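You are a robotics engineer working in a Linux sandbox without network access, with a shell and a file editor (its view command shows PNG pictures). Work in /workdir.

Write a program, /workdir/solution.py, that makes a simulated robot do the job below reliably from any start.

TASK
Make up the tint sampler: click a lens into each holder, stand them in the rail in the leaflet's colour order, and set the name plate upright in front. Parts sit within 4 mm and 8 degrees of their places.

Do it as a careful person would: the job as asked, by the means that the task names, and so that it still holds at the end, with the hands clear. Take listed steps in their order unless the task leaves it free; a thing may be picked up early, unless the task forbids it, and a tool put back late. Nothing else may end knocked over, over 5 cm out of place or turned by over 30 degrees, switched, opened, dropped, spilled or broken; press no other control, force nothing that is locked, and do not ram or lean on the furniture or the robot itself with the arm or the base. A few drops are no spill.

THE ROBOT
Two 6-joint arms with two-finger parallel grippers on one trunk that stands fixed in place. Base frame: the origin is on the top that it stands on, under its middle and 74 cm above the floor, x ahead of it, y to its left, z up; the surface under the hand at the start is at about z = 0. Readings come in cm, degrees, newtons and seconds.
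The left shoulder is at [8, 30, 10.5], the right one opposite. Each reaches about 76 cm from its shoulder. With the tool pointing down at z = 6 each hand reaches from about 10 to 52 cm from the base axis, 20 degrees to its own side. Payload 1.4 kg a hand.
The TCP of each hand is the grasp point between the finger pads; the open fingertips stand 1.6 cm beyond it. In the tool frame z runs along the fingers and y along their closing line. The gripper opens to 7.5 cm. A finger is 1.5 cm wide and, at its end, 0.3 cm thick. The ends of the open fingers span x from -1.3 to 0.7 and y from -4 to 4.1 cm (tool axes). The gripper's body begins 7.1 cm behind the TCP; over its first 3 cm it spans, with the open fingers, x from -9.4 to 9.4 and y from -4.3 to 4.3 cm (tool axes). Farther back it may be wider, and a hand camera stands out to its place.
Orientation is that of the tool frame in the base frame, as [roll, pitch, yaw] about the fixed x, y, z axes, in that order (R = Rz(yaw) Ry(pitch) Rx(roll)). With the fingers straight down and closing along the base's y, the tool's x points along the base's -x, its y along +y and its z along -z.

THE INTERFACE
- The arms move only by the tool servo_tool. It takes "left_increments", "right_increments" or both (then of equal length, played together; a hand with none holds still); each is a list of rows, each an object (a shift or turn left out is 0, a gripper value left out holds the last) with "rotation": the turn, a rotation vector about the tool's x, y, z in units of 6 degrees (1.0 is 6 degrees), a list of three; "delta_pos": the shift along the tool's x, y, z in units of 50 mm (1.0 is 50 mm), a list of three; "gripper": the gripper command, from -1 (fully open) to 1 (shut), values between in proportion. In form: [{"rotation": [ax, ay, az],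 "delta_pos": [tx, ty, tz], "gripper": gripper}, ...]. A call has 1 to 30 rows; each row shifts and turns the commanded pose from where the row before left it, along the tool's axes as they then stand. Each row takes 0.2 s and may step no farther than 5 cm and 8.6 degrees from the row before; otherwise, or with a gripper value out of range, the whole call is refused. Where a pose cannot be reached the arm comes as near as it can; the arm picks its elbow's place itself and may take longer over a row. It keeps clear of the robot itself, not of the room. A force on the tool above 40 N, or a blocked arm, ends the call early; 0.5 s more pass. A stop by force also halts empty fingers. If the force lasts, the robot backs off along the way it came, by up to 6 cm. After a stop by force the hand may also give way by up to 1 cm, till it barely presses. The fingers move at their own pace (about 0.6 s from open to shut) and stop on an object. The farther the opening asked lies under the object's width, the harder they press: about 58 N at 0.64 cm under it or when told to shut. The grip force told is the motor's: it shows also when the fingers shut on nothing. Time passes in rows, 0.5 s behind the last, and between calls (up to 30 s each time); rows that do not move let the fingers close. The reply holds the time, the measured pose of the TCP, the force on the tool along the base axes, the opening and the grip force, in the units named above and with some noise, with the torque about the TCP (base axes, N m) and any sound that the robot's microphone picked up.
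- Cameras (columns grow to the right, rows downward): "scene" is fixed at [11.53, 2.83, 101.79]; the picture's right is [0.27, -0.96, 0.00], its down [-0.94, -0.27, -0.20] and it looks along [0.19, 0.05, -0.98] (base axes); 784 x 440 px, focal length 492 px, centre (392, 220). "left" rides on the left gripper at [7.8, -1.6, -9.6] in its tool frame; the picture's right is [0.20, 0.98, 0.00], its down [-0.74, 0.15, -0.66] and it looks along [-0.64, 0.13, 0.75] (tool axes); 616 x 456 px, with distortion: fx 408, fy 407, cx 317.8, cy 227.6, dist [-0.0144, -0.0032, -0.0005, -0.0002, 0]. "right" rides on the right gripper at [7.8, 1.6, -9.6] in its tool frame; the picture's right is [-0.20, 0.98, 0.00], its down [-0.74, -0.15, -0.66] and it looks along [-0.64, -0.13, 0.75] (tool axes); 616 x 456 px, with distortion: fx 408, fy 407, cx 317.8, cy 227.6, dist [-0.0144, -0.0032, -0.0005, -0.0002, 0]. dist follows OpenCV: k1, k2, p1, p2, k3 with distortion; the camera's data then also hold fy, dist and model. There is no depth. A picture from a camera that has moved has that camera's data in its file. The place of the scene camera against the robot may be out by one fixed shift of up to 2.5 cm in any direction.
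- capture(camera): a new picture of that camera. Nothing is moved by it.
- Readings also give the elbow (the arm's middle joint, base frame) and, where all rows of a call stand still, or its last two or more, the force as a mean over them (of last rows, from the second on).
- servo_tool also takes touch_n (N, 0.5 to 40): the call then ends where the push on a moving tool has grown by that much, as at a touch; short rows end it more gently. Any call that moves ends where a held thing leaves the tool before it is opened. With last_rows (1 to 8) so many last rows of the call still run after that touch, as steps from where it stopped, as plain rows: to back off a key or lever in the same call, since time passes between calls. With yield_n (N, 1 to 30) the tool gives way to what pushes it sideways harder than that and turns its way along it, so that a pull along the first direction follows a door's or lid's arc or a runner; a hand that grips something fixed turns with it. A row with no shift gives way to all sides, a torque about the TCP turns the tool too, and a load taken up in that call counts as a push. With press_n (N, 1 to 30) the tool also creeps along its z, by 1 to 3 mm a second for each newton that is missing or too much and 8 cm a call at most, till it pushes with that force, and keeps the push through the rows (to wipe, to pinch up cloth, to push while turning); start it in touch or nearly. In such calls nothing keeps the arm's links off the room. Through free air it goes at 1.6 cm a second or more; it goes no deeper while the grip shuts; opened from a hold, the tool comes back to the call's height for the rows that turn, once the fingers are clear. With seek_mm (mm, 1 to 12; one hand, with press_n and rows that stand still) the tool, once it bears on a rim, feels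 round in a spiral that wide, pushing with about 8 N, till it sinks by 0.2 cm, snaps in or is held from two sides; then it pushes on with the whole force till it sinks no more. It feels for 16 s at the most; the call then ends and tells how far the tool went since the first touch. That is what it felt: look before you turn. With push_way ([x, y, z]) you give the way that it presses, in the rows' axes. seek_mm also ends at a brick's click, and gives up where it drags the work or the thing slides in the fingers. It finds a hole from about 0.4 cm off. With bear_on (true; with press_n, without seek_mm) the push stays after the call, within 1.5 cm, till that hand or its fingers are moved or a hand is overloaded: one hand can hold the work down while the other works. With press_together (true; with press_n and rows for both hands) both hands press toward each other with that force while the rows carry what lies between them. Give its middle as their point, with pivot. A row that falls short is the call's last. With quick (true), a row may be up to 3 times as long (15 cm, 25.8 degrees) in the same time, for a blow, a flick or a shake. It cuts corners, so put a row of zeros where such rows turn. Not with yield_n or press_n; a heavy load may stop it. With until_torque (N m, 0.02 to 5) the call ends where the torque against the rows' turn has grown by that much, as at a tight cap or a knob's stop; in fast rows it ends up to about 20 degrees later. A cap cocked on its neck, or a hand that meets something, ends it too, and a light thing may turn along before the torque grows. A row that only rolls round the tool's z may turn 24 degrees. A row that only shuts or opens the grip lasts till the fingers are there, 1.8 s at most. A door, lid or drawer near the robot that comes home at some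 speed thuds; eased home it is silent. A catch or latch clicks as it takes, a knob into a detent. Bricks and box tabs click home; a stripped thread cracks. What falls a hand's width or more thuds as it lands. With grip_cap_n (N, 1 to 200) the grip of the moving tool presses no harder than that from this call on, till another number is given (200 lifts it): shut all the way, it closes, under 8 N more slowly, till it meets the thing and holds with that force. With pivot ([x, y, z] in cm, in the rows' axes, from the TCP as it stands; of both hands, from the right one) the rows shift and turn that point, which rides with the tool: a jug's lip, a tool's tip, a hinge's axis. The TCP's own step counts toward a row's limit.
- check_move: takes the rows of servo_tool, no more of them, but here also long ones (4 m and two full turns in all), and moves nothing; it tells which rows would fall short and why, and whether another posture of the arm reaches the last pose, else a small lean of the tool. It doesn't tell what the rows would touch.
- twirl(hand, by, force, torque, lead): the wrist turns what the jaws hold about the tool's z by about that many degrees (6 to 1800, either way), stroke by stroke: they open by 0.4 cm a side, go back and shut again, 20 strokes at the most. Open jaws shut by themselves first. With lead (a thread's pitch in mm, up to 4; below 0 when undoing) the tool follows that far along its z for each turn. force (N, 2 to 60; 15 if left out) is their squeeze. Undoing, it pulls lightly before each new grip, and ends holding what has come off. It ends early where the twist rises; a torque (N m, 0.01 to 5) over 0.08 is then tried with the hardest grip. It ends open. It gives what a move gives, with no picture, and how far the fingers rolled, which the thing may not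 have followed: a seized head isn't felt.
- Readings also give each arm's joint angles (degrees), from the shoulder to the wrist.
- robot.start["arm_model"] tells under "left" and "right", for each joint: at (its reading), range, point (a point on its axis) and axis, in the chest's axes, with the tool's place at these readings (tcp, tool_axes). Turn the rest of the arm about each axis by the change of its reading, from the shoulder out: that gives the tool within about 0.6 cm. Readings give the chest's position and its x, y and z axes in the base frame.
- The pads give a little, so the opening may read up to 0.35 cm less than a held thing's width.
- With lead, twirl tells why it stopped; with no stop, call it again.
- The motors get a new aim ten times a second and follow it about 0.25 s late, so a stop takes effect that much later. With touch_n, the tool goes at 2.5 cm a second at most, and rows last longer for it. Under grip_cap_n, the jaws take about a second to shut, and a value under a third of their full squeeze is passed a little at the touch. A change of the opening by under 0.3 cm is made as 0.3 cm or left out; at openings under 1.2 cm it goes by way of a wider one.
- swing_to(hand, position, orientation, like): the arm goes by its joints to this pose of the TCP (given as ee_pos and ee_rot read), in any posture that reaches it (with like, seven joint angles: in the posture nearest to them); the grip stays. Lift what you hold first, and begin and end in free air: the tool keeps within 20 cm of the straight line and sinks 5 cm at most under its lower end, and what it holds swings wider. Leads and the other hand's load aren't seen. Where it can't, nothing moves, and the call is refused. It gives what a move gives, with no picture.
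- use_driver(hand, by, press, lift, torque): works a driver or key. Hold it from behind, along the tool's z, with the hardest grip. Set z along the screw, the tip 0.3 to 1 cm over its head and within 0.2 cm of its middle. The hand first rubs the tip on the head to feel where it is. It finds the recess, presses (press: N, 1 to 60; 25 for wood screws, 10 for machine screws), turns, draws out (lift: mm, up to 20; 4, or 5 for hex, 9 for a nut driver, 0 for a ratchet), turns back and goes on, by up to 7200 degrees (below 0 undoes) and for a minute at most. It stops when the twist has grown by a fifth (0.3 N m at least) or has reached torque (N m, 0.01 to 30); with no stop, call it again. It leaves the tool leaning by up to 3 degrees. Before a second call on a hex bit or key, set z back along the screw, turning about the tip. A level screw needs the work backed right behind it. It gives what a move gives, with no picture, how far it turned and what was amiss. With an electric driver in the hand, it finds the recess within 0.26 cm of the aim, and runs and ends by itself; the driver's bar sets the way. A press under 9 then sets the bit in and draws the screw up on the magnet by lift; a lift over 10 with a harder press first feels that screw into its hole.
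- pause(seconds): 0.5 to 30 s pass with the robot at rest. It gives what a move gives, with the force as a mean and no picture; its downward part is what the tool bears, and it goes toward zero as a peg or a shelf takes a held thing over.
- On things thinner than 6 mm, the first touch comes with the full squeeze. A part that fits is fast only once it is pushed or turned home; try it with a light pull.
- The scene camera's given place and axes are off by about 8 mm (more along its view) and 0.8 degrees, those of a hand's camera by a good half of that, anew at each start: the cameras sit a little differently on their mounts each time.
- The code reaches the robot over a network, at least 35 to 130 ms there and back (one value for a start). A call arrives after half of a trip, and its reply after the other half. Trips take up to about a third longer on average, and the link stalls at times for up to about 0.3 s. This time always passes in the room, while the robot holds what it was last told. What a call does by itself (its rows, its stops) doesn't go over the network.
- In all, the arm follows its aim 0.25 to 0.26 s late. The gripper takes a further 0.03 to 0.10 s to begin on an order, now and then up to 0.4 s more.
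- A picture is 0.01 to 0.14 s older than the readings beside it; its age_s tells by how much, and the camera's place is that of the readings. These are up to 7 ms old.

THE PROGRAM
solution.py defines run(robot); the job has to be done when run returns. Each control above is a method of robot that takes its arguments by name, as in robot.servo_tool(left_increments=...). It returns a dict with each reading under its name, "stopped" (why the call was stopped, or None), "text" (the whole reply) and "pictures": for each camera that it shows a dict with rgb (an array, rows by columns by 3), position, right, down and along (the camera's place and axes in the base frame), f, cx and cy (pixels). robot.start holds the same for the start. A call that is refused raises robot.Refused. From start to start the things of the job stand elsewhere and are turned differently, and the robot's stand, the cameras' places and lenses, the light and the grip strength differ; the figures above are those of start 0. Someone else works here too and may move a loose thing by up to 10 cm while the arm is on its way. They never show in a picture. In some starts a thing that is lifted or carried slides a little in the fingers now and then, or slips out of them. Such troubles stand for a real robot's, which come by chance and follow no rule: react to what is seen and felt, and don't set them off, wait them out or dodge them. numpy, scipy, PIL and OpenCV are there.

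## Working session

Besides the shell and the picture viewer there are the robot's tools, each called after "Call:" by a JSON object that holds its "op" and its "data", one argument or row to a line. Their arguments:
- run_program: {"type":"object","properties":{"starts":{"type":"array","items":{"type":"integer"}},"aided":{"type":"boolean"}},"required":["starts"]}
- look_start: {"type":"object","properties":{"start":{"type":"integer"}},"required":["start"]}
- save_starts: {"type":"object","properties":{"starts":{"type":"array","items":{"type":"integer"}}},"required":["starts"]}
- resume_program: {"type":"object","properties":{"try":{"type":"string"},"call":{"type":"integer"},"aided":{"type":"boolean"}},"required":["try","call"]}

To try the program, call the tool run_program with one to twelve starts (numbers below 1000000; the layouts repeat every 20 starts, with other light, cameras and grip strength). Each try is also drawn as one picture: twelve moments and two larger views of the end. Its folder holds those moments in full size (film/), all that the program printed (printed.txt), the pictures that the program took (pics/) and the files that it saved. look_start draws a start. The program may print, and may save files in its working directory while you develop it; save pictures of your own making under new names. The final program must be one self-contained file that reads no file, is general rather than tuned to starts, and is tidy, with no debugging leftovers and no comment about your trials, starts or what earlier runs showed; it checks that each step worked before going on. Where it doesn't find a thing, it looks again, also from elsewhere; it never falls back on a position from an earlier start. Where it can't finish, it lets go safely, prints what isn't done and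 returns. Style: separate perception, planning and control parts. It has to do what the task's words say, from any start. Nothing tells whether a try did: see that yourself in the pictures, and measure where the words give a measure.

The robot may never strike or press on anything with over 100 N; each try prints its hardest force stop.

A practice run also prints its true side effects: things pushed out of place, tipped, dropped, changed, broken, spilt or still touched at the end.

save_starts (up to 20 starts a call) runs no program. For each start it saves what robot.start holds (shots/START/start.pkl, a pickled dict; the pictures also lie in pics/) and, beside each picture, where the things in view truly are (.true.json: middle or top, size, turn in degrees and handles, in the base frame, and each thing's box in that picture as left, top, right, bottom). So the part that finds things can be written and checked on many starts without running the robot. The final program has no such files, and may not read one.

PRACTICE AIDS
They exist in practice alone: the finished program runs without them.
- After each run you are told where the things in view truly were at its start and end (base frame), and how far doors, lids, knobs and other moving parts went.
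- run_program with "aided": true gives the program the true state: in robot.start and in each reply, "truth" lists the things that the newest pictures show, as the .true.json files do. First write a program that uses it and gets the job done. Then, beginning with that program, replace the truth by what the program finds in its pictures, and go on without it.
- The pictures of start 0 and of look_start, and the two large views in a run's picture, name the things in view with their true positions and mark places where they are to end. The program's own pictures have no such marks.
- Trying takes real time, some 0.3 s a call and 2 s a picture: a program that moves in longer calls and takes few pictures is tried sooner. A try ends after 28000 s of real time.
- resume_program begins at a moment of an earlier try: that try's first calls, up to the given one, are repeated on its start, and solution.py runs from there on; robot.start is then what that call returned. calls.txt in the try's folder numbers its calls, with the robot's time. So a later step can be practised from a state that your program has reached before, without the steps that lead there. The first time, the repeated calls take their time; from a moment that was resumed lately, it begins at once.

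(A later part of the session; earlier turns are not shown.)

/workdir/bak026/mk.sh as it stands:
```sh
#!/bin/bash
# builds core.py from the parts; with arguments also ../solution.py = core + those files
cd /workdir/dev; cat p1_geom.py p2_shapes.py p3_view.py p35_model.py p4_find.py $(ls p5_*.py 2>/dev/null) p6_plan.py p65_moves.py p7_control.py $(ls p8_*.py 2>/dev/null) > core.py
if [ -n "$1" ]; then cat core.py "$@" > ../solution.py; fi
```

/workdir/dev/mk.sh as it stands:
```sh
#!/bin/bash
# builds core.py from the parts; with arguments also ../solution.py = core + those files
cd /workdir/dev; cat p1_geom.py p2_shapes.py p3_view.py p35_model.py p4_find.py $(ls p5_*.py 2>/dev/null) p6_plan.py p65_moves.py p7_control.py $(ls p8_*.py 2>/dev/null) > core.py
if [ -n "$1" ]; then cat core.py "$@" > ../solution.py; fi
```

```bash
cd /workdir/dev; cat p4_find.py
```

```text
# ======================================================================================
# Perception: finding things
# ======================================================================================

CHART_CELL = 0.2
CHART_AREA = ((-34.0, 12.0), (-50.0, 50.0))
FIRM_HOLD = (0.03, 0.02, 0.015, 0.3, 0.2, 0.3)
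LOOSE_HOLD = (0.4, 0.02, 0.4, 0.5, 6.0, 0.5)
NO_SEARCH = (0, 0, 0, 0, 0, 0)
LYING_SLACK = (0.1, 0.1, 0.0, 0.0, 0.0, 1.0)
STAND_SLACK = (0.05, 0.05, 0.0, 0.0, 0.0, 0.1)
TOUCHED_STAND_SLACK = (0.2, 0.1, 0.0, 0.0, 0.0, 0.6)
JUST_OVER_RING = 3.5
DEEPER_ON_BOARD, DEEPER_WHEN_LEANING = 1.4, 1.15
SAME_TINT = 0.45


class Sighting:
    """A picture, and the true pose of the camera that took it."""

    def __init__(self, view, camera):
        self.view, self.camera = view, camera

    def read(self, image, points):
        """An image's values where these points are seen; NaN where they are not."""
        pixels = self.view.project(carry(inverse(self.camera), points))
        values = self.view.sample(image, pixels)
        values[~self.view.shows(pixels)] = np.nan
        return values


def level_grid(xs, ys, z):
    return np.stack(np.meshgrid(xs, ys, [z], indexing='ij'), -1)[:, :, 0]


def rough_stand_pose(sightings):
    """Where a pale board with a wooden stand on it, on a wooden table, matches the pictures best."""
    grid = level_grid(np.arange(0.0, 75.0), np.arange(-75.0, 75.0), BOARD_TOP + 0.5)
    neutral = np.zeros(grid.shape[:2])
    for sighting in sightings:
        colour = sighting.read(cv2.GaussianBlur(sighting.view.smooth, (0, 0), 3), grid) + 5
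        near = np.linalg.norm(grid - sighting.camera[:3, 3], axis=-1) < 45
        neutral += near * np.nan_to_num(np.clip((colour[..., 2] / colour[..., 0] - 0.68) / 0.15, -1, 1))
    offsets = level_grid(np.arange(-45.0, 46.0), np.arange(-55.0, 56.0), 0.0)
    best = (-np.inf, None)
    for yaw in range(-24, 25, 3):
        x, y = np.moveaxis(offsets @ turn(Z * yaw), -1, 0)[:2]
        on_board = (np.abs(x + STAND_BEHIND_BOARD_MIDDLE) < BOARD_HALF[0]) & (np.abs(y) < BOARD_HALF[1])
        at_stand = (x > -BASE_HALF[0]) & (np.abs(y) < BASE_HALF[1])
        may_be_leaflet = x > BOARD_HALF[0] - STAND_BEHIND_BOARD_MIDDLE + 3
        weight = 1.0 * (on_board & ~at_stand) + 0.5 * may_be_leaflet
        merit = cv2.filter2D(neutral, -1, weight, borderType=cv2.BORDER_CONSTANT)
        row, column = np.unravel_index(merit.argmax(), merit.shape)
        best = max(best, (merit.max(), flat_pose(*grid[row, column, :2], 0.0, yaw)), key=lambda option: option[0])
    return best[1]


def likely_poses(sighting, shape, z, count):
    """The level poses at this height where the shape's probes show the most contrast, best first."""
    xs, ys = (np.arange(low, high, CHART_CELL) for low, high in CHART_AREA)
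    grid = level_grid(xs, ys, z + shape.probes[0, 0, 2])
    chart = sighting.read(cv2.GaussianBlur(sighting.view.paleness, (0, 0), 1.5), grid)
    seen = np.isfinite(chart)
    if not seen.any():
        return []
    part = np.ix_(seen.any(1), seen.any(0))
    grid, chart = grid[part], chart[part]
    rim = int(np.abs(shape.probes).max() / CHART_CELL) + 8
    padded = np.pad(chart, rim, constant_values=np.nan)
    merit, best_yaw = np.zeros(chart.shape), np.zeros(chart.shape)
    for yaw in shape.yaws:
        total = np.zeros(chart.shape, np.float32)
        for pair in np.round(shape.probes @ turn(Z * yaw).T / CHART_CELL).astype(int) + rim:
            dark, pale = (padded[i:i + chart.shape[0], j:j + chart.shape[1]] for i, j, _ in pair)
            rise = np.clip(pale - dark, -0.5, 0.5)
            np.add(total, rise, out=total, where=np.isfinite(rise))
        best_yaw[total > merit] = yaw
        merit = np.maximum(merit, total)
    merit = cv2.GaussianBlur(merit, (0, 0), 1.0) / len(shape.probes)
    peaks = np.argwhere((merit == ndimage.maximum_filter(merit, 15)) & (merit > 0.12))
    peaks = sorted(map(tuple, peaks), key=lambda peak: -merit[peak])[:count]
    return [flat_pose(*grid[peak][:2], z, best_yaw[peak]) for peak in peaks]


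class Thing(Body):
    """A loose thing.  Its kind tells how many there are, and at which heights they may lie."""

    least_seen = 25
    searches = [(0.6, 0.6, 0, 0, 0, 6)]

    def __init__(self, shape, frame):
        super().__init__(shape, frame, LYING_SLACK)
        self.tints = []
        self.slot = None
        self.placed = False
        self.lost = False
        self.troubles = self.troubles_when_taken = 0

    @property
    def tint(self):
        return np.median(self.tints, axis=0)

    def share_in(self, sighting):
        """How much of the thing lies in the free part of a picture."""
        return np.isfinite(sighting.read(sighting.view.paleness, carry(self.frame, self.shape.probes[:, 0]))).mean()

    def stands_out(self, sighting):
        dark, pale = sighting.read(sighting.view.paleness, carry(self.frame, self.shape.probes)).T
        return np.sum(pale - dark > 0.08) > 0.75 * np.isfinite(pale - dark).sum()

    def is_confirmed(self):
        """Whether the latest look showed it where it is believed to be."""
        return not self.lost and self.seen >= 15 and self.support >= 0.5

    def found_as(self, body):
        self.shape, self.frame, self.slack = body.shape, body.frame, body.slack
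        self.seen, self.support = body.seen, body.support
        self.lost = self.placed = False

    def looks(self):
        """The shapes that it may have when it is found again."""
        return [self.shape]

    def middle(self):
        return carry(self.frame, self.shape.probes[:, 0].mean(0))


class Lens(Thing):
    name, count, bare = 'lens', SLOTS, LensShape()
    heights = (PEDESTAL_TOP + LENS_THICKNESS / 2, BOARD_TOP + LENS_THICKNESS / 2)
    sure_support = 0.85


class Holder(Thing):
    name, count, bare, filled = 'holder', SLOTS, HolderShape(False), HolderShape(True)
    heights = (BOARD_TOP,)
    sure_support = 0.82
    slack_in_slot, search_in_slot, support_in_slot = (0.15, 0.05, 0.1, 0.0, 1.5, 1.0), (2.4, 0, 0.6, 0, 0, 4), 0.7
    seated = (0.3, 0.5, 0.7, 6.0, 6.0, 6.0)
    lens, clicked = None, False


class Plate(Thing):
    name, count, bare, free = 'name plate', 1, PlateShape(True), PlateShape(False)
    heights = (BOARD_TOP,)
    sure_support, least_seen = 0.85, 80
    searches = [(1.2, 1.4, 0, 0, 0, 6), (2.0, 0.3, 0, 0, 0, 0)]
    slack_in_slot, search_in_slot, support_in_slot = (0.1, 0.05, 0.1, 1.5, 1.0, 1.0), (1.5, 0, 0.9, 0, 7, 0), 0.8
    seated = (0.3, 0.3, 0.25, 6.0, 2.5, 3.0)

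    def looks(self):
        return [self.bare, self.free]


def things_in(sighting, kind, shape, known):
    """The things of a kind and shape that a picture shows clearly, other than the known bodies."""
    found = []
    for z in kind.heights:
        for frame in likely_poses(sighting, shape, z, kind.count + 2):
            thing = kind(shape, frame)
            if thing.share_in(sighting) < 0.8 or any(is_same_place(thing, other) for other in known):
                continue
            for search in kind.searches:
                thing.found_as(fitted_anew(sighting.view, sighting.camera, thing, LYING_SLACK, search, known))
            if thing.seen >= kind.least_seen and thing.support > kind.sure_support and thing.stands_out(sighting):
                found.append(thing)
    distinct = []
    for thing in sorted(found, key=lambda thing: -thing.support):
        if not any(is_same_place(thing, other) for other in distinct):
            distinct.append(thing)
    return distinct


def is_same_place(thing, other):
    comparable = type(thing) is type(other) or (isinstance(thing, Lens) and isinstance(other, Holder))
    return comparable and np.linalg.norm((thing.frame - other.frame)[:2, 3]) < 3.0


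def fit_landmarks(view, camera, bodies):
    """The camera's pose that fits these bodies best, from a rough one."""
    certainty = np.diag(np.array([2.0, 2.0, 1.5, 4.0, 4.0, 4.0]) ** -2.0)
    fits = []
    for shift in (np.zeros(3), X, -X, Y, -Y):
        start = shifted(camera, 1.5 * shift)
        start = nudged(start, coarse_shift(view, start, bodies, 60, rolls=(-4, -2, 0, 2, 4)))
        fitted, information = fit_bodies(view, camera, certainty, bodies, (20, 14, 12, 9, 6, 4, 3, 2), start=start)
        seen = sum(body.seen for body in bodies)
        fits.append((sum(body.seen * body.support for body in bodies) / max(seen, 1), seen, fitted, information))
    return max(fits, key=lambda fit: fit[0])


def fit_camera(view, expected, covariance, bodies, hiders):
    """The camera's pose by the known bodies, and the information about it; None if they do not fit the picture."""
    fits = []
    for search, rolls, reaches in ((0, (), (8, 5, 3, 2)), (20, (-1, 0, 1), (8, 5, 3, 2)),
                                   (60, (-4, -2, 0, 2, 4), (14, 12, 9, 6, 4, 3, 2))):
        trials = [Body(body.shape, body.frame, body.slack) for body in bodies]
        start = nudged(expected, coarse_shift(view, expected, trials, search, hiders, rolls)) if search else None
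        certainty = np.linalg.inv((9 + search) * covariance)
        camera, information = fit_bodies(view, expected, certainty, trials, reaches, hiders, start)
        seen = np.array([body.seen for body in trials])
        fitting = seen * [body.support for body in trials]
        gone = np.argmax((seen - fitting) * [body.slack.any() and body.support < 0.4 for body in trials])
        kept = (np.arange(len(trials)) != gone) | (gone == 0)
        support = fitting.sum() / max(1, seen.sum())
        if fitting[kept].sum() > max(12, 0.65 * seen[kept].sum()):
            fits.append((support - 0.02 * np.sqrt(search / 2), camera, information))
            if support > 0.8:
                break
    return max(fits, key=lambda fit: fit[0])[1:] if fits else None


def tint_at(sighting, frame, points, palest_share=1.0):
    """How much red, green and blue is taken out of the board's white at these points of a thing."""
    def palest(places, share, paleness):
        colours = sighting.read(sighting.view.smooth, carry(frame, places))
        colours = colours[np.isfinite(colours[:, 0])]
        if not len(colours):
            return np.full(3, np.nan)
        return np.median(colours[paleness(colours, 1) >= np.quantile(paleness(colours, 1), 1 - share)], axis=0)

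    return np.log(palest(circle(4.0, 48)[0], 0.4, np.min) + 5) - np.log(palest(points, palest_share, np.sum) + 5)


def tint_of(sighting, thing):
    """The tint of a lens, loose or in a holder, as it would look on its pedestal."""
    radii, height = ((1.5, 1.65, 1.8), 0.0) if isinstance(thing, Lens) else ((0.4, 0.8, 1.2), RING_LEDGE)
    tint = tint_at(sighting, thing.frame, np.concatenate([circle(radius, 16)[0] + Z * height for radius in radii]))
    return tint if thing.frame[2, 3] > PEDESTAL_TOP else tint / DEEPER_ON_BOARD


def fallen_tint(sightings, frame):
    """The tint of a lens that lies partly over dark things, from the pictures that show it."""
    tints = np.array([tint_at(sighting, frame, disc_face(1.8), 0.5) for sighting in sightings])
    tints = tints[np.isfinite(tints[:, 0])]
    return np.median(tints, axis=0) / DEEPER_WHEN_LEANING if len(tints) else np.zeros(3)


def tint_distance(first, second):
    """How unlike two tints are; the hue counts for more than the depth."""
    difference = first - second
    return np.linalg.norm(difference - 0.6 * difference.mean(-1, keepdims=True), axis=-1)


def tint_mismatch(known, seen):
    """How far a tint is from a known one, which may look a little deeper or paler."""
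    return tint_distance(seen, np.outer(np.linspace(0.75, 1.3, 12), known)).min()


def shows_lens(tint, lens):
    return tint_mismatch(lens.tint, tint) < min(SAME_TINT, tint_distance(tint, 0.0))


def fit_load(view, mount, load):
    """How a held thing sits in the fingers: as it did, unless the picture shows that it has slid."""
    fits = [Body(load.shape, load.frame, FIRM_HOLD)]
    fit_bodies(view, mount, None, fits, (3, 2))
    for search in (NO_SEARCH, (1.0, 0, 0.8, 0, 15, 0)):
        if fits[-1].support <= 0.85:
            fits.append(fitted_anew(view, mount, load, LOOSE_HOLD, search))
    return fits[np.argmax([fit.support - 0.08 * rank for rank, fit in enumerate(fits)])]


# ======================================================================================
# Perception: finding a thing that has fallen on others
# ======================================================================================

def spread(reach, step):
    return np.arange(-reach, reach + step / 2, step)


# The stages of a search: the shifts and turns that it tries, the pictures' blur, and how many poses it keeps.
LENS_SEARCH = ((spread(6.0, 0.4), [0], 3.0, 6), (spread(0.4, 0.1), [0], 1.2, 3), (spread(0.09, 0.03), [0], 0.8, 1))
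HOLDER_SEARCH = ((spread(6.0, 0.4), spread(24, 12), 3.5, 6), (spread(0.4, 0.2), spread(45, 3), 2.5, 4))
OFF_ITS_REST = np.array([0.1, 0.1, 0.05, 1.5, 1.0, 1.0])


class Relief:
    """How high the board and the bodies on it reach."""

    CELL = 0.03

    def __init__(self, bodies):
        xs, ys = (np.arange(low, high, self.CELL) for low, high in CHART_AREA)
        self.chart = BOARD_TOP * np.outer(abs(xs + STAND_BEHIND_BOARD_MIDDLE) < BOARD_HALF[0], abs(ys) < BOARD_HALF[1])
        for body in bodies:
            for solid in body.shape.solids:
                rows, columns = (slice(min(at), max(at) + 1) for at in self.cells(carry(body.frame, solid.corners)))
                part, places = self.chart[rows, columns], level_grid(xs[rows], ys[columns], 0.0)
                np.maximum(part, solid.tops(body.frame, places.reshape(-1, 3)).reshape(part.shape), out=part)

    def cells(self, places):
        cells = np.round((places[:, :2] - np.array(CHART_AREA)[:, 0]) / self.CELL).astype(int)
        return tuple(np.clip(cells, 0, np.array(self.chart.shape) - 1).T)

    def under(self, places):
        return self.chart[self.cells(places)]

    def rest(self, shape, level):
        """The pose in which a thing comes to rest when it sinks from a level pose."""
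        frame = level
        for _ in range(2):
            places, balance = carry(frame, shape.underside), carry(frame, shape.balance)
            planes = ConvexHull(np.r_[np.c_[(places - balance)[:, :2], self.under(places)], [-Z]]).equations
            roofs = planes[planes[:, 2] > 0.1]
            heights = -roofs[:, 3] / roofs[:, 2]
            frame = pose(turn(tilt_to(roofs[heights.argmin(), :3])) @ level[:3, :3], level[:3, 3])
            frame[2, 3] += heights.min() - carry(frame, shape.balance)[2]
        return frame


def outline_changes(sighting, image, shape, frame, blur):
    """How an image changes outward across a shape's outline, at each point of it; zero where that is not seen."""
    view, to_camera = sighting.view, inverse(sighting.camera) @ frame
    points, ways, _ = shape.edges(inverse(to_camera)[:3, 3])
    pixels, normals = view.pixels_and_normals(carry(to_camera, points), ways @ to_camera[:3, :3].T)
    change = view.sample(image, pixels + 1.3 * blur * normals) - view.sample(image, pixels - 1.3 * blur * normals)
    return change * view.shows(pixels)[:, None]


def poses_of_rest(sightings, thing, relief, stages, clearness, may_be_it):
    """The poses of rest, near where a thing was last, in which the pictures show its outline; each with its merit."""
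    found = [(0.0, thing.frame)]
    for shifts, turns, blur, keep in stages:
        images = [cv2.GaussianBlur(np.log(sighting.view.smooth + 10), (0, 0), 0.7 * blur) for sighting in sightings]
        steps, peaks = np.array(list(itertools.product(shifts, shifts, [0.0], turns))), []
        for _, seed in found:
            frames = [relief.rest(thing.shape, flat_pose(*step)) for step in steps + [*seed[:3, 3], yaw_of(seed)]]
            merits = np.mean([[np.tanh(clearness(outline_changes(sighting, image, thing.shape, frame, blur))).mean()
                               for frame in frames] for sighting, image in zip(sightings, images)], axis=0)
            highest = ndimage.maximum_filter(merits.reshape(len(shifts), len(shifts), -1), 3).ravel()
            peaks += [(merits[i], frames[i]) for i in np.flatnonzero(merits == highest)]
        found = [peak for peak in sorted(peaks, key=lambda peak: -peak[0]) if may_be_it(peak[1])][:keep]
    return found


def fit_in_all(sightings, shape, start, hiders):
    """How many of a shape's edge points can be laid on edges in these pictures, what share that is, and the pose."""
    def misfits(step):
        body.frame = nudged(start, step)
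        edges = [edge_misfit(sighting.view, sighting.camera, body, *match)[0] for sighting, match in matches]
        return np.concatenate(edges + [step / OFF_ITS_REST])

    body, step = Body(shape, start), np.zeros(6)
    for reach in (6, 4, 3, 2):
        matches, seen = [], 0
        for sighting in sightings:
            matches.append((sighting, match_edges(sighting.view, sighting.camera, body, hiders, reach)))
            seen += body.seen
        step = least_squares(misfits, step, loss='cauchy', f_scale=0.3 * reach).x
        fitting = np.sum(np.abs(misfits(step)[:-6]) < 1.5)
    return fitting, fitting / max(seen, 1), body.frame


def is_apart(frame, bodies):
    return all(np.linalg.norm((frame - body.frame)[:2, 3]) > 0.7 for body in bodies)


def fallen_lens(sightings, lens, others):
    """The pose of a lens that may be leaning on other things, or None.  Any change of colour marks its outline."""
    taken = [body for body in others if body.shape in (Lens.bare, Holder.filled)]
    found = poses_of_rest(sightings, lens, Relief(others), LENS_SEARCH, lambda change: np.linalg.norm(change, axis=1) / 0.12,
                          lambda frame: is_apart(frame, taken) and shows_lens(fallen_tint(sightings, frame), lens))
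    return next((frame for merit, frame in found if merit > 0.8), None)


def fallen_holder(sightings, holder, others):
    """The pose of a holder that may be leaning on other things, or None.  Board and wood are both redder than it."""
    taken = [body for body in others if isinstance(body, Holder)]
    found = poses_of_rest(sightings, holder, Relief(others), HOLDER_SEARCH, lambda change: change[:, 0] / 0.25,
                          lambda frame: is_apart(frame, taken))
    fits = [fit_in_all(sightings, holder.shape, frame, others) for _, frame in found]
    fitting, share, frame = max(fits, key=lambda fit: fit[0], default=(0, 0.0, None))
    return frame if fitting > 100 and share > 0.5 else None


# ======================================================================================
# Perception: what is known about the bench
# ======================================================================================

class Bench:
    """The stand, the loose things and their props, kept up to date by every look."""

    def __init__(self):
        self.board = Body(BoardShape(), np.eye(4))
        self.stand = Body(StandShape(), np.eye(4), STAND_SLACK)
        self.things = []
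        self.props = []
        self.held = None

    def all(self, kind):
        return [thing for thing in self.things if isinstance(thing, kind)]

    def resting(self):
        return [thing for thing in self.things if thing is not self.held and not thing.lost]

    def bodies(self, but=None):
        return [body for body in [self.stand] + self.resting() + self.props if body is not but]

    def obstacles(self):
        """All that the arms keep clear of.  A lost thing may be standing in its slot."""
        goals = [(thing, self.goal_of(thing)) for thing in self.things if thing.lost]
        return self.bodies() + [Body(thing.shape, goal) for thing, goal in goals if goal is not None]

    def missing(self, kind):
        """How many things of a kind have not been seen yet."""
        inside_holders = sum(holder.lens is not None for holder in self.all(Holder)) if kind is Lens else 0
        return kind.count - len(self.all(kind)) - inside_holders

    def goal_of(self, thing):
        """Where a thing has to end, or None while it is not ready for that."""
        if isinstance(thing, Plate):
            return self.stand.frame @ PLATE_PLACE
        is_ready = isinstance(thing, Holder) and thing.clicked
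        return self.stand.frame @ slot_place(thing.lens.slot) if is_ready else None

    def is_home(self, thing):
        turns = (0, 180) if isinstance(thing, Plate) else (0,)
        return thing.placed and not thing.lost and any(
            (np.abs(step_between(self.goal_of(thing) @ flat_pose(0, 0, 0, yaw), thing.frame)) < thing.seated).all()
            for yaw in turns)

    def take(self, thing):
        """Note that a thing is held.  The plate leaves its rest behind."""
        if thing.shape is Plate.bare:
            self.props.append(Body(PropShape(thing.shape.rest), thing.frame))
            thing.shape = Plate.free
        self.held, thing.troubles_when_taken = thing, thing.troubles
        thing.lost = thing.placed = False

    def fill(self, holder, lens):
        self.things.remove(lens)
        lens.lost = False
        holder.lens, holder.shape, holder.tints = lens, Holder.filled, [lens.tint]

    def empty(self, holder):
        holder.lens.lost = True
        self.things.append(holder.lens)
        holder.lens, holder.shape, holder.tints, holder.clicked = None, Holder.bare, [np.zeros(3)], False

    def first_look(self, arm):
        """Tie an arm's estimate to the stand.  False if the picture does not show the stand clearly."""
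        landmarks = [self.board, Body(self.stand.shape, self.stand.frame)]
        support, seen, camera, information = fit_landmarks(arm.view(), arm.true.camera(), landmarks)
        spread = np.sqrt(np.diag(np.linalg.inv(information + 1e-4 * np.eye(6))))
        if support < 0.78 or seen < 120 or spread[:3].max() > 0.25:
            return False
        arm.true.correct(camera, information)
        return True

    def look(self, arm):
        """Take a picture, learn from it where the arm and the things are, and note what has gone."""
        view = arm.view()
        if arm.load is not None:
            self.watch_load(arm, view)
        landmarks = [self.board, self.stand] + self.resting()
        fit = fit_camera(view, arm.true.camera(), arm.true.camera_covariance(), landmarks, self.props)
        arm.astray = fit is None
        if arm.astray:
            return None
        arm.true.correct(*fit)
        sighting = Sighting(view, arm.true.camera())
        self.track_stand(sighting)
        self.track_things(sighting)
        self.search(sighting)
        return sighting

    def watch_load(self, arm, view):
        """Measure how the held thing sits in the fingers, then hide it from the rest of the look.

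        A lens just over a dark ring has no clear outline, and is not measured there.
        """
        if not isinstance(self.held, Lens) or (arm.tool() @ arm.load.frame)[2, 3] > JUST_OVER_RING:
            load = fit_load(view, arm.true.mount, arm.load)
            arm.load.support = load.support
            if load.support > 0.5:
                arm.load.frame = load.frame
        for solid in arm.load.shape.solids:
            view.block(carry(inverse(arm.true.mount) @ arm.load.frame, solid.corners))

    def track_stand(self, sighting):
        """The stand is not fixed to the board.  Follow it, together with what stands in it."""
        view, camera, stand, hiders = sighting.view, sighting.camera, self.stand, self.resting() + self.props
        before = stand.frame
        fit_bodies(view, camera, None, [stand], (6, 3, 2), hiders)
        if stand.seen >= 80 and stand.support < 0.7:
            shoved = fitted_anew(view, camera, stand, TOUCHED_STAND_SLACK, (1.0, 0.5, 0, 0, 0, 2.5), hiders)
            if shoved.support > stand.support + 0.15:
                stand.frame, stand.support = shoved.frame, shoved.support
        if stand.seen < 60 or stand.support < 0.6:
            stand.frame = before
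        elif stand.support > 0.75:
            stand.slack = np.array(STAND_SLACK)
        for thing in self.things:
            if thing.placed:
                thing.frame = stand.frame @ inverse(before) @ thing.frame

    def note_touch(self):
        self.stand.slack = np.array(TOUCHED_STAND_SLACK)

    def track_things(self, sighting):
        things = self.resting()
        frames = [thing.frame for thing in things]
        fit_bodies(sighting.view, sighting.camera, None, things, (6, 3, 2), [self.stand] + self.props)
        for thing, frame in zip(things, frames):
            if thing.shape is Plate.bare and thing.seen >= thing.least_seen and thing.support < thing.sure_support:
                slid = fitted_anew(sighting.view, sighting.camera, thing, thing.slack, thing.searches[-1], self.bodies())
                if slid.support > max(thing.sure_support, thing.support + 0.05):
                    thing.found_as(slid)
            if not thing.is_confirmed():
                thing.frame = frame
                thing.lost = thing.support < 0.35 and thing.seen >= 25 and thing.share_in(sighting) > 0.6
            elif thing.placed and thing.seen * thing.support < 35:
                thing.frame = frame
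            elif isinstance(thing, Lens) and thing.share_in(sighting) > 0.9:
                thing.tints.append(tint_of(sighting, thing))

    def search(self, sighting):
        """Take in the lost things, and those not seen before, that a picture shows."""
        for thing in self.things:
            if thing.lost and self.goal_of(thing) is not None:
                self.search_slot(sighting, thing)
        for kind in (Holder, Lens, Plate):
            lost = [shape for thing in self.all(kind) if thing.lost for shape in thing.looks()]
            for shape in dict.fromkeys(lost + [kind.bare] * self.missing(kind)):
                for thing in things_in(sighting, kind, shape, self.bodies()):
                    if kind is not Plate:
                        thing.tints.append(tint_of(sighting, thing))
                    if not self.recognise(thing) and self.missing(kind):
                        self.admit(thing)

    def search_fallen(self, sightings, thing):
        """Note where a lens or holder lies if pictures show it on other things.  It counts as lost till it is held."""
        find = fallen_lens if isinstance(thing, Lens) else fallen_holder
        frame = find(sightings, thing, self.bodies(but=thing)) if sightings else None
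        if frame is None or (not thing.lost and np.linalg.norm(tilt_to(frame[:3, 2])) < 3):
            return False
        thing.frame, thing.lost, thing.placed = frame, True, False
        return True

    def search_slot(self, sighting, thing):
        """Take in a holder or plate if it stands in its slot.  The plate has to be seen whole and from its face."""
        home, slack = Thing(thing.looks()[-1], self.goal_of(thing)), np.array(thing.slack_in_slot)
        facing = abs(unit(carry(inverse(home.frame), sighting.camera[:3, 3]))[1])
        if isinstance(thing, Plate) and (facing < 0.35 or home.share_in(sighting) < 0.9):
            return
        for search in (NO_SEARCH, thing.search_in_slot):
            trial = fitted_anew(sighting.view, sighting.camera, home, 3 * slack, search, self.bodies())
            if trial.seen >= 40 and trial.support > thing.support_in_slot:
                thing.found_as(trial)
                thing.slack, thing.placed = slack, True
                return

    def recognise(self, found):
        """Give a lost thing the place of this one, if it looks the same."""
        def unlikeness(thing):
            return tint_mismatch(thing.tint, found.tint) if thing.tints else 0.0

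        lost = [thing for thing in self.all(type(found)) if thing.lost and unlikeness(thing) < SAME_TINT]
        if lost:
            thing = min(lost, key=lambda thing: 30 * unlikeness(thing) + np.linalg.norm(thing.middle() - found.middle()))
            thing.found_as(found)
        return bool(lost)

    def admit(self, thing):
        """Take in a new thing, and the pedestal that a lens comes on."""
        self.things.append(thing)
        if isinstance(thing, Lens) and thing.frame[2, 3] > PEDESTAL_TOP:
            self.props.append(Body(PropShape(disc(PEDESTAL_RADIUS, BOARD_TOP, PEDESTAL_TOP)), flat_pose(*thing.frame[:2, 3], 0.0)))
```

```bash
cd /workdir/dev; cat holdrop.py; cat lg.sh; for s in 260 261 262 263; do echo == $s; grep -n -E "DROP|candidate| fallen|Trouble" ../runs/031_start$s/printed.txt | cut -c1-170 | head -50; done 2>&1 | head -120
```

```text
# practice only: let each holder fall once on its way, to try the recovery
_rng=None; _dropped=set()
def _carry_over(s,arm,goal):
    global _rng
    _rng=_rng or np.random.default_rng(int(abs(_spy.start['left_ee_pos'][2])*1000))
    t=s.bench.held; route=route_to(arm,hover_over(goal)@inverse(arm.load.frame),s.bench.obstacles(),arm.gap)
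    if t.name=='holder' and id(t) not in _dropped and not any(x.lost for x in s.bench.things):
        _dropped.add(id(t))
        P=np.array([arm.tool()[:3,3]]+[arm.true.tool_and_slopes(j)[0][:3,3] for j in route]); D=np.cumsum(np.linalg.norm(np.diff(P,axis=0),axis=1))
        u=_rng.uniform(0.15,1.12); k=int(min(len(route),np.searchsorted(D,u*D[-1])+1))
        arm.follow(route[:k])
        if u>1: arm.slide(goal@pose(place=INSERTIONS[Holder].approach[int(u>1.06)])@inverse(arm.load.frame)); s.way_out=[2*goal[:3,2]]
        L('DROP',_d(t),'at',_d(arm.tool()@arm.load.frame),'path',round(100*u))
        arm.send([],3,HOLDS[type(t)].open_gap); arm.send([],3,0.0)
        raise Trouble('dropped on purpose')
    s.travel(arm,hover_over(goal)@inverse(arm.load.frame))
Hands.carry_over=_carry_over
_pr=print
def print(*a):
    if 'on purpose' in a[0] or 'enough' in a[0]: L('PRINT',*a)
    else: _pr(*a)
#!/bin/bash
# lg.sh run from to : part of the log
d=$(ls -d ../runs/*$1 | tail -1); awk -F'[][]' -v a=$2 -v b=$3 '$2>=a && $2<=b' $d/log.txt | grep -v "${4:-  placed holder}" | sed 's/  */ /g; s/\[ /[/g; s/ \]/]/g' | cut -c1-${W:-170}
== 260
1:[301] Trouble: no arm can bring the holder to its place.
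2:[323] Trouble: no arm can bring the holder to its place.
3:[345] Trouble: no arm can bring the holder to its place.
4:[367] Trouble: no arm can bring the holder to its place.
5:[389] Trouble: no arm can bring the holder to its place.
6:[411] Trouble: no arm can bring the holder to its place.
== 261
1:[408] Trouble: the holder is not to be found.
2:[493] Trouble: the holder is not to be found.
3:[599] Trouble: the holder does not go into its slot.
== 262
== 263
1:[422] Trouble: the holder has slid in the fingers.
2:[453] Trouble: the holder does not go into its slot.
3:[474] Trouble: the holder does not go into its slot.
4:[576] Trouble: the right arm does not come to rest in its place.
5:[928] Trouble: the holder is not to be found.
```

```bash
cd /workdir/dev; for s in 260 261 262 263; do echo == $s; grep -E "DROP|candidate| fallen|closed|Trouble" ../runs/031_start$s/log.txt | sed 's/  */ /g; s/\[ /[/g; s/ \]/]/g' | cut -c1-150 | grep -A6 DROP | grep -v "^--" | head -42; done 2>&1 | head -170
```

```text
== 260
[276] DROP holder0@[-11.92 25.25 0.9]/3 at [2.82 17.43 10.7]/0 path 98
[278] PRINT Trouble: dropped on purpose.
[301] candidate 149 0.89 [8.73 17.5 1.32]/-1 [-1.3 29.85 0.] [-0.06 -0.09 -0.07 -1.23 -0.54 -1.35]
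[301] candidate 150 0.9 [8.72 17.5 1.32]/-1 [-0.84 29.94 0.] [0.49 0.14 0.16 -3.64 -2.27 0.88]
[301] candidate 91 0.52 [8.23 17.96 1.12]/3 [1.81 33.47 -0.] [0.34 -0.27 -0.17 0.83 0.52 -4.55]
[301] candidate 149 0.89 [8.73 17.49 1.33]/-2 [-1.48 29.79 0.] [-0.02 0.91 -0.02 -3.73 -1.56 7.81]
[301] fallen True 3 holder0@[8.72 17.5 1.32]/-1 [-0.84 29.94 0.]
== 261
[253] DROP holder0@[-11.9 16.78 0.9]/-4 at [0.36 17.39 11.02]/-1 path 81
[255] PRINT Trouble: dropped on purpose.
[278] candidate 200 0.59 [-1.48 16.91 4.8]/-19 [-0.16 -30.41 0.] [0.06 -0.04 0.03 -0.16 -1.22 2.01]
[278] candidate 200 0.59 [-1.67 17.32 5.05]/-16 [-1.96 -32.22 0.] [-0.04 0.15 0.32 -0.98 -3.61 2.38]
[278] candidate 105 0.37 [-1.49 16.9 4.81]/70 [0.48 -31.62 0.] [-0.11 0.08 0.14 4.47 1.05 1.45]
[278] candidate 107 0.37 [-1.49 16.9 4.81]/55 [0.14 -31.55 0.] [0.01 -0.11 0.09 2.28 1.09 -0.22]
[278] fallen True 3 holder0@[-1.48 16.91 4.8]/-19 [-0.16 -30.41 0.]
[320] DROP holder5@[-12.01 -16.85 0.9]/4 at [1.77 -11.65 11.11]/0 path 86
[322] PRINT Trouble: dropped on purpose.
[345] candidate 40 0.28 [8.27 -12.51 0.6]/70 [3.9 11. -0.] [-0.01 0.03 0. -0.56 -4.22 -0.14]
[345] candidate 56 0.37 [7.57 -13.13 1.34]/-53 [6.69 13.95 -0.] [-0.45 -0.19 0.23 1.65 -5.47 -0.27]
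[345] candidate 53 0.38 [7.47 -12.35 1.46]/66 [-0.36 11.86 0.] [-0.47 0.64 0.41 -1.32 -8.51 4.92]
[345] candidate 59 0.34 [8.1 -12.95 1.49]/-19 [6.37 26.84 -0.] [-0.21 -0.09 -0.02 1.15 -3.73 -2.21]
[345] fallen False 3 holder5@[1.9 -11.51 11.32]/0 [0.4 -45.1 0.]
== 262
[271] DROP holder5@[-12.07 -16.88 0.9]/4 at [-0.89 -11.71 10.97]/0 path 72
[273] PRINT Trouble: dropped on purpose.
[296] candidate 236 0.7 [-1.68 -11.55 4.75]/0 [-0.61 -29.39 0.] [0.04 -0.03 0.01 -0.56 -1.24 0.2]
[296] candidate 89 0.29 [-1.22 -11.53 5.06]/-49 [-3.56 -27.75 0.] [0.07 0.06 -0.03 -0.2 -4.64 -0.08]
[296] candidate 71 0.24 [-1.17 -11.43 4.67]/-40 [2.96 -31.24 0.] [-0.04 0.09 -0.22 0.13 3.89 0.23]
[296] candidate 96 0.29 [-0.56 -10.99 5.2]/6 [-8.97 -28.26 0.] [-0.16 -0.24 -0.11 -8.07 5.34 -2.42]
[296] fallen True 3 holder5@[-1.68 -11.55 4.75]/0 [-0.61 -29.39 0.]
[334] DROP holder0@[-12.2 16.81 0.9]/-4 at [-3.33 17.45 10.99]/-0 path 52
[336] PRINT Trouble: dropped on purpose.
[359] candidate 233 0.71 [-1.69 17.49 4.83]/0 [-0.09 -30.32 0.] [0.07 -0.17 0.07 0.02 -2.13 0.63]
[359] candidate 95 0.31 [-1.35 17.63 4.54]/-50 [-3.1 -31.35 0.] [0.05 -0.01 -0.26 -3.63 -0.51 0.36]
[359] candidate 96 0.32 [-1.34 17.64 4.58]/43 [-4. -27.63 0.] [0.03 -0.07 -0.22 1. 6.9 -1.38]
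[359] candidate 115 0.35 [-1.88 18.83 5.03]/12 [2.92 -31.81 0.] [-0.01 -0.04 0.36 2.48 -4.13 0.15]
[359] fallen True 3 holder0@[-1.69 17.49 4.83]/0 [-0.09 -30.32 0.]
[398] DROP holder2@[-12.19 25.22 0.9]/3 at [-0.84 5.96 11.01]/-0 path 86
[400] PRINT Trouble: dropped on purpose.
[423] candidate 182 0.6 [-4.51 5.85 3.51]/8 [-1.11 -19.1 0.] [0.01 0.02 -0. 1.88 -0.29 0.77]
[423] candidate 111 0.35 [-4.51 5.89 3.44]/-9 [1.8 -13.76 0.] [-0.01 0.06 -0.08 2.23 -0.33 0.69]
[423] candidate 74 0.23 [-4.61 8.19 3.15]/26 [-12.82 -19.79 0.] [-0.1 -0. 0.01 -0.09 1.69 0.02]
[423] candidate 68 0.21 [0.27 7.98 6.12]/0 [0.31 -36.12 0.] [0.09 0.15 0.15 0.12 -1.02 0.4]
[423] fallen True 3 holder2@[-4.51 5.85 3.51]/8 [-1.11 -19.1 0.]
[463] DROP holder3@[-12.06 -8.48 0.9]/-3 at [-7.68 -4.1 7.36]/2 path 32
[465] PRINT Trouble: dropped on purpose.
[488] candidate 236 0.72 [-7.42 -4.13 2.13]/2 [-0.57 -9.27 0.] [0.04 -0.05 0.01 -0.4 -0.56 -0.01]
[488] candidate 236 0.72 [-7.42 -4.13 2.13]/2 [-0.56 -9.28 0.] [0.04 -0.05 0.01 -0.36 -0.58 0.19]
[488] candidate 96 0.47 [-7.18 -4.12 2.2]/-60 [0.82 -31.12 0.] [-0.04 -0.02 0.23 -0.09 -17.03 -0.18]
[488] candidate 114 0.46 [-7.32 -4.12 2.22]/-25 [0.15 -18.5 0.] [-0.05 -0.07 -0.07 1.62 -12.48 -4.18]
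[488] fallen True 3 holder3@[-7.42 -4.13 2.13]/2 [-0.57 -9.27 0.]
[543] DROP holder1@[-11.98 -25.26 0.9]/-2 at [-7.65 -8.51 7.15]/3 path 37
[545] PRINT Trouble: dropped on purpose.
[568] candidate 287 0.86 [-7.37 -8.61 2.12]/3 [-0.15 -9.27 0.] [-0.04 -0.01 0.01 -0.15 -0.51 0.03]
[568] candidate 197 0.65 [-7.35 -8.21 1.22]/6 [0.74 -1.32 0.] [0.15 -0.24 0.32 0.56 -1.41 -2.51]
[568] candidate 78 0.27 [-4.54 -4.72 3.08]/31 [-0.33 -19.03 0.] [0.18 0.21 -0.42 -0.14 1.32 1.9]
[568] candidate 70 0.25 [-4.31 -5.11 3.78]/79 [-2.86 -66.7 0.] [-0.11 -0.03 -0.03 -16.54 -0.97 -3.7]
[568] fallen True 3 holder1@[-7.37 -8.61 2.12]/3 [-0.15 -9.27 0.]
[620] DROP holder4@[-12.1 -0.1 0.9]/1 at [-5.73 -4.05 8.93]/2 path 44
[622] PRINT Trouble: dropped on purpose.
[645] candidate 244 0.73 [-4.97 -4.06 3.42]/2 [-0.71 -18.93 0.] [0.2 0. 0.04 -0.68 -1.37 -0.3]
[645] candidate 84 0.27 [-4.36 -3.79 2.94]/18 [14.15 -12.75 0.] [0.23 0.01 -0.59 15.97 1.18 -3.75]
[645] candidate 61 0.19 [-4.7 -2.08 3.26]/18 [-0.26 -17.44 0.] [-0.01 -0.01 -0.2 0.26 1.69 -0.99]
[645] candidate 60 0.21 [-4.47 -3.75 2.97]/-42 [10.11 -17.55 0.] [-0.01 0.13 -0.52 2.2 10.82 -0.39]
[645] fallen True 3 holder4@[-4.97 -4.06 3.42]/2 [-0.71 -18.93 0.]
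== 263
[259] DROP holder0@[-12. 16.95 0.9]/-4 at [-2.21 17.48 11.05]/-0 path 59
[261] PRINT Trouble: dropped on purpose.
[284] candidate 211 0.64 [-1.19 17.12 4.91]/-0 [-1.46 -30.72 0.] [-0.09 -0.1 -0. -1.67 -0.89 0.41]
[284] candidate 115 0.35 [-1.18 17.12 4.9]/-24 [-1.7 -30.15 0.] [-0.04 -0.13 -0.01 -1.88 0.44 0.82]
[284] candidate 119 0.37 [-1.16 17.12 4.89]/-52 [-2.93 -31.51 0.] [0.03 -0.12 -0.01 -4.06 0.05 -0.73]
[284] candidate 113 0.37 [-1.15 17.12 4.89]/50 [-0.53 -34.31 0.] [-0.11 -0.03 -0.02 -0.54 0.17 0.32]
[284] fallen True 3 holder0@[-1.19 17.12 4.91]/-0 [-1.46 -30.72 0.]
[323] DROP holder5@[-11.88 -25.06 0.9]/-2 at [-0.85 -11.6 10.98]/-0 path 78
[325] PRINT Trouble: dropped on purpose.
[348] candidate 236 0.71 [-1.06 -11.58 5.1]/-1 [-0.48 -32.26 0.] [-0.08 -0.1 0.08 -0.29 -1.55 -0.72]
[348] candidate 238 0.71 [-1.07 -11.58 5.1]/-1 [-0.42 -32.29 0.] [-0.09 -0.1 0.08 -0.8 -1.57 -1.77]
[348] candidate 122 0.37 [-1.05 -11.56 5.23]/73 [-3.91 -50.22 0.] [0.04 -0.36 0.24 -9.46 0.03 -2.08]
[348] candidate 121 0.37 [-1.03 -11.58 5.07]/70 [2.25 -36.23 0.] [-0.11 -0.01 0.08 1.73 -1.52 0.91]
[348] fallen True 3 holder5@[-1.07 -11.58 5.1]/-1 [-0.42 -32.29 0.]
[385] DROP holder2@[-11.99 8.58 0.9]/2 at [-4.59 6.2 9.96]/-2 path 43
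[387] PRINT Trouble: dropped on purpose.
[410] candidate 192 0.57 [-4.46 5.97 3.64]/-7 [0.36 -18.13 0.] [-0.09 -0.03 0.14 3.09 1.32 1.48]
[410] candidate 187 0.56 [-4.43 6.06 3.54]/-6 [7.06 -18.5 0.] [-0.08 -0.13 0.03 8.42 1.34 -1.53]
[410] candidate 96 0.29 [-4.56 7.96 3.17]/11 [-13.03 -19.47 0.] [-0.03 -0.01 -0.01 0.08 -1.68 -0.31]
[410] candidate 98 0.29 [-5.55 6.46 3.47]/-4 [-8.44 -17.36 0.] [0.08 -0.14 0.29 -2.64 -1.97 0.36]
[410] fallen True 3 holder2@[-4.46 5.97 3.64]/-7 [0.36 -18.13 0.]
[494] DROP holder3@[-12.01 -16.64 0.9]/4 at [-4.09 -1.03 10.5]/2 path 66
[496] PRINT Trouble: dropped on purpose.
[519] candidate 231 0.71 [-6.64 -1.62 3.38]/19 [-9.45 -21.32 0.] [0.11 -0.34 0.4 -11.29 -3.81 -0.8]
[519] candidate 224 0.68 [-6.56 -1.58 2.98]/19 [-0.77 -15.73 0.] [-0.01 -0.05 0.03 -0.54 -0.37 1.27]
[519] candidate 139 0.5 [-6.56 -1.6 3.12]/-31 [-5.34 -13.09 0.] [0.03 -0.05 0.03 -4.08 -4.46 -1.48]
[519] candidate 136 0.49 [-6.56 -1.59 3.11]/-31 [-5.13 -12.85 0.] [0.03 -0.05 0.01 -4.16 -4.19 -2.04]
[519] fallen True 3 holder3@[-6.64 -1.62 3.38]/19 [-9.45 -21.32 0.]
[696] DROP holder6@[-11.93 0.33 0.9]/1 at [-5.73 -11.65 8.97]/2 path 50
[698] PRINT Trouble: dropped on purpose.
[721] candidate 191 0.59 [-5.1 -11.73 2.31]/2 [-6.73 -9.42 0.] [0.11 0.04 -0.14 -6.42 1.57 3.43]
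[721] candidate 166 0.55 [-4.24 -11.57 2.62]/3 [-0.31 -11.37 0.] [0.2 -0.21 -0.02 0.46 1. 0.77]
[721] candidate 82 0.34 [-11.55 -10.03 1.51]/-23 [7.89 -7.9 0.] [-0.15 0.09 -0.19 10.18 -4.58 -2.84]
[721] candidate 79 0.32 [-11.56 -10.03 1.5]/-23 [8. -7.9 0.] [-0.16 0.08 -0.2 10.29 -4.54 -2.91]
[721] fallen True 3 holder6@[-5.1 -11.73 2.31]/2 [-6.73 -9.42 0.]
[773] DROP holder1@[-11.98 -8.25 0.9]/-3 at [-3.25 11.66 11.45]/0 path 75
[775] PRINT Trouble: dropped on purpose.
[798] candidate 190 0.56 [-2.15 11.49 4.73]/-1 [-0.46 -22.14 0.] [-0.13 -0.04 0.06 -0.86 -0.13 1.64]
[798] candidate 62 0.19 [-5.69 12.95 2.38]/16 [0.18 -5.81 0.] [-0.08 0.05 -0.03 0.3 0.19 0.2]
[798] candidate 55 0.16 [-4.8 12.93 2.61]/13 [-6.1 -7.4 0.] [0.01 -0. 0.11 -6.17 0.24 -0.15]
[798] candidate 58 0.19 [-4.46 12.54 2.26]/7 [3.74 -1.22 0.] [-0.08 0.02 -0.28 4.37 4.63 0.09]
[798] fallen True 3 holder1@[-2.15 11.49 4.73]/-1 [-0.46 -22.14 0.]
```

```bash
cd /workdir/dev; cat ringdrop.py; ./mk.sh spy.py ringdrop.py; wc -l ../solution.py
```

```text
# practice only: let each lens fall once near its ring, to try the recovery
_rng=None; _dropped=set(); _lay=Hands.lay_in
def _lay_in(s,arm,holder,goal):
    global _rng
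    _rng=_rng or np.random.default_rng(int(abs(_spy.start['left_ee_pos'][2])*1000))
    lens=s.bench.held
    if id(lens) in _dropped: return _lay(s,arm,holder,goal)
    _dropped.add(id(lens))
    s.carry_over(arm,goal); s.confirm(arm,holder); s.way_out=[2.0*Z]
    r=_rng.choice([0.0,0.25,0.3,0.4,0.5,0.6,0.8,1.1,1.6,2.4,3.2]); a=_rng.uniform(0,6.283); h=_rng.uniform(0.6,2.8)
    s.come_near(arm,shifted(s.lowered(arm,goal,BOARD_TOP+HOLDER_THICKNESS+h),r*np.array([np.cos(a),np.sin(a),0])))
    L('DROP',_d(lens),'at',_d(arm.tool()@arm.load.frame),'path',0,'off',r,h,'tint',lens.tint)
    if r==0: holder.troubles=2
    arm.send([],3,6.0); arm.send([],3,0.0)
    raise Trouble('dropped on purpose')
Hands.lay_in=_lay_in
_ns=Job.next_step
def _ns2(s):
    r=_ns(s)
    if r is None or r[0]==s.place: raise Trouble('enough')
    return r
Job.next_step=_ns2
_pr=print
def print(*a):
    if 'on purpose' in a[0] or 'enough' in a[0]: L('PRINT',*a)
    else: _pr(*a)
2761 ../solution.py
```

Call:
{"op": "run_program", "data": {
  "starts": [264,265,266],
  "aided": true
}}

```text
start 264: the program ran to its end; ended at 941 s after 542 calls; force stops 0; side effects: none; picture: runs/032_start264/film.png
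truly, at the start (base frame, cm): black lens holder middle [28.7, 27.1, 1.3], turned -87.0 degrees; black lens holder middle [28.7, 19.0, 1.3], turned -94.0 degrees; black lens holder middle [28.7, 10.3, 1.3], turned -88.0 degrees; black lens holder middle [28.7, 2.0, 1.3], turned -90.0 degrees; black lens holder middle [28.7, -6.3, 1.3], turned -93.0 degrees; black lens holder middle [28.7, -23.1, 1.3], turned -92.0 degrees; cream name plate middle [28.5, -32.5, 2.6], turned 0.0 degrees; yellow lens middle [46.0, 36.5, 2.3], turned -90.0 degrees; orange lens middle [46.0, -25.0, 2.3], turned -90.0 degrees; pink lens middle [38.5, 29.0, 2.3], turned -90.0 degrees; purple lens middle [38.5, -32.5, 2.3], turned -90.0 degrees; blue lens middle [46.0, 29.0, 2.3], turned -90.0 degrees; green lens middle [38.5, -25.0, 2.3], turned -90.0 degrees; grey lens middle [38.5, 36.5, 2.3], turned -90.0 degrees; oak sample stand middle [43.5, 2.0, 3.5], turned -90.0 degrees; lens sample board middle [36.0, 2.0, 1.1], turned -90.0 degrees
truly, at the end (base frame, cm): black lens holder middle [28.7, 27.0, 1.3], turned -87.0 degrees; black lens holder middle [28.7, 19.0, 1.3], turned -95.0 degrees; black lens holder middle [29.7, 10.1, 1.3], turned -92.0 degrees; black lens holder middle [28.7, 2.1, 1.3], turned -89.0 degrees; black lens holder middle [28.7, -6.2, 1.3], turned -93.0 degrees; black lens holder middle [28.6, -23.1, 1.3], turned -93.0 degrees; cream name plate middle [28.5, -32.5, 2.6], turned 0.0 degrees; yellow lens middle [32.3, 10.0, 1.6], turned -107.0 degrees; pink lens middle [31.3, 18.8, 1.6], turned 159.0 degrees; blue lens middle [31.4, 27.2, 1.6], turned -40.0 degrees; green lens middle [31.3, -23.3, 1.6], turned -127.0 degrees; grey lens middle [31.4, 2.1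, 1.6], turned 90.0 degrees; lens sample board middle [36.0, 2.0, 1.1], turned -90.0 degrees; oak sample stand middle [43.5, 2.0, 3.5], turned -90.0 degrees
[92] Trouble: the lens has slid in the fingers.
[96] Trouble: the lens has slid in the fingers.
[116] Trouble: the lens has not clicked.
[135] Trouble: the fingers have missed the lens.
[157] Trouble: the holder is not where it was.
[542] Not done: 7 holders are not in the rail; 1 name plate is not in its place.

start 265: the program ran to its end; ended at 773 s after 454 calls; force stops 0; side effects: none; picture: runs/032_start265/film.png
truly, at the start (base frame, cm): black lens holder middle [23.7, 12.1, 1.3], turned -87.0 degrees; black lens holder middle [23.7, 4.0, 1.3], turned -94.0 degrees; black lens holder middle [25.2, -4.3, 1.3], turned 91.0 degrees; black lens holder middle [23.9, -13.0, 1.3], turned 86.0 degrees; black lens holder middle [23.7, -21.3, 1.3], turned -93.0 degrees; black lens holder middle [23.7, -38.1, 1.3], turned -92.0 degrees; cream name plate middle [23.5, -47.5, 2.6], turned 0.0 degrees; yellow lens middle [41.0, 21.5, 2.3], turned -90.0 degrees; orange lens middle [41.0, -40.0, 2.3], turned -90.0 degrees; purple lens middle [33.5, -47.5, 2.3], turned -90.0 degrees; blue lens middle [41.0, 14.0, 2.3], turned -90.0 degrees; green lens middle [33.5, -40.0, 2.3], turned -90.0 degrees; grey lens middle [33.5, 21.5, 2.3], turned -90.0 degrees; oak sample stand middle [38.5, -13.0, 3.5], turned -90.0 degrees; lens sample board middle [31.0, -13.0, 1.1], turned -90.0 degrees; tint sampler leaflet middle [60.2, -8.1, 13.3], turned -90.0 degrees
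truly, at the end (base frame, cm): black lens holder middle [23.7, 12.0, 1.3], turned -87.0 degrees; black lens holder middle [23.6, 4.1, 1.3], turned -94.0 degrees; black lens holder middle [25.1, -4.3, 1.3], turned 90.0 degrees; black lens holder middle [23.9, -12.9, 1.3], turned 85.0 degrees; black lens holder middle [23.7, -21.4, 1.3], turned -95.0 degrees; black lens holder middle [23.7, -30.0, 1.3], turned -86.0 degrees; black lens holder middle [23.7, -38.1, 1.3], turned -92.0 degrees; cream name plate middle [23.5, -47.5, 2.6], turned 0.0 degrees; yellow lens middle [21.2, -12.7, 1.6], turned -143.0 degrees; pink lens middle [26.4, 12.2, 1.6], turned -102.0 degrees; purple lens middle [26.4, -38.2, 1.6], turned -149.0 degrees; blue lens middle [26.2, 3.9, 1.6], turned -157.0 degrees; green lens middle [26.4, -21.6, 1.6], turned 29.0 degrees; grey lens middle [22.5, -4.3, 1.6], turned -120.0 degrees; lens sample board middle [31.0, -13.0, 1.1], turned -90.0 degrees; oak sample stand middle [38.5, -13.0, 3.5], turned -90.0 degrees
[454] Not done: 7 holders are not in the rail; 1 name plate is not in its place.

start 266: the program ran to its end; ended at 779 s after 440 calls; force stops 0; side effects: none; picture: runs/032_start266/film.png
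truly, at the start (base frame, cm): black lens holder middle [23.7, 27.1, 1.3], turned -87.0 degrees; black lens holder middle [23.7, 19.0, 1.3], turned -94.0 degrees; black lens holder middle [23.7, 10.3, 1.3], turned -88.0 degrees; black lens holder middle [23.7, 2.0, 1.3], turned -90.0 degrees; black lens holder middle [23.7, -15.0, 1.3], turned -86.0 degrees; black lens holder middle [25.2, -24.7, 1.3], turned -117.0 degrees; cream name plate middle [23.5, -32.5, 2.6], turned 0.0 degrees; yellow lens middle [41.0, 36.5, 2.3], turned -90.0 degrees; orange lens middle [41.0, -25.0, 2.3], turned -90.0 degrees; pink lens middle [33.5, 29.0, 2.3], turned -90.0 degrees; purple lens middle [33.5, -32.5, 2.3], turned -90.0 degrees; blue lens middle [41.0, 29.0, 2.3], turned -90.0 degrees; green lens middle [33.5, -25.0, 2.3], turned -90.0 degrees; grey lens middle [33.5, 36.5, 2.3], turned -90.0 degrees; oak sample stand middle [38.5, 2.0, 3.5], turned -90.0 degrees; tint sampler leaflet middle [58.0, 6.5, 13.3], turned -90.0 degrees
truly, at the end (base frame, cm): black lens holder middle [23.7, 27.0, 1.3], turned -87.0 degrees; black lens holder middle [23.7, 19.0, 1.3], turned -94.0 degrees; black lens holder middle [23.7, 10.3, 1.3], turned -88.0 degrees; black lens holder middle [23.7, 2.0, 1.3], turned -90.0 degrees; black lens holder middle [23.7, -15.0, 1.3], turned -86.0 degrees; black lens holder middle [25.3, -24.6, 1.3], turned -118.0 degrees; cream name plate middle [23.5, -32.5, 2.6], turned 0.0 degrees; orange lens middle [27.6, -25.9, 1.6], turned -87.0 degrees; pink lens middle [26.4, 27.2, 1.6], turned -131.0 degrees; purple lens middle [26.4, -6.4, 1.6], turned -74.0 degrees; blue lens middle [26.3, 18.8, 1.6], turned 137.0 degrees; green lens middle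 [26.4, -14.8, 1.6], turned -52.0 degrees; lens sample board middle [31.0, 2.0, 1.1], turned -90.0 degrees; oak sample stand middle [38.5, 2.0, 3.5], turned -90.0 degrees; tint sampler leaflet middle [58.0, 6.5, 13.3], turned -90.0 degrees
[440] Not done: 7 holders are not in the rail; 1 name plate is not in its place.
```

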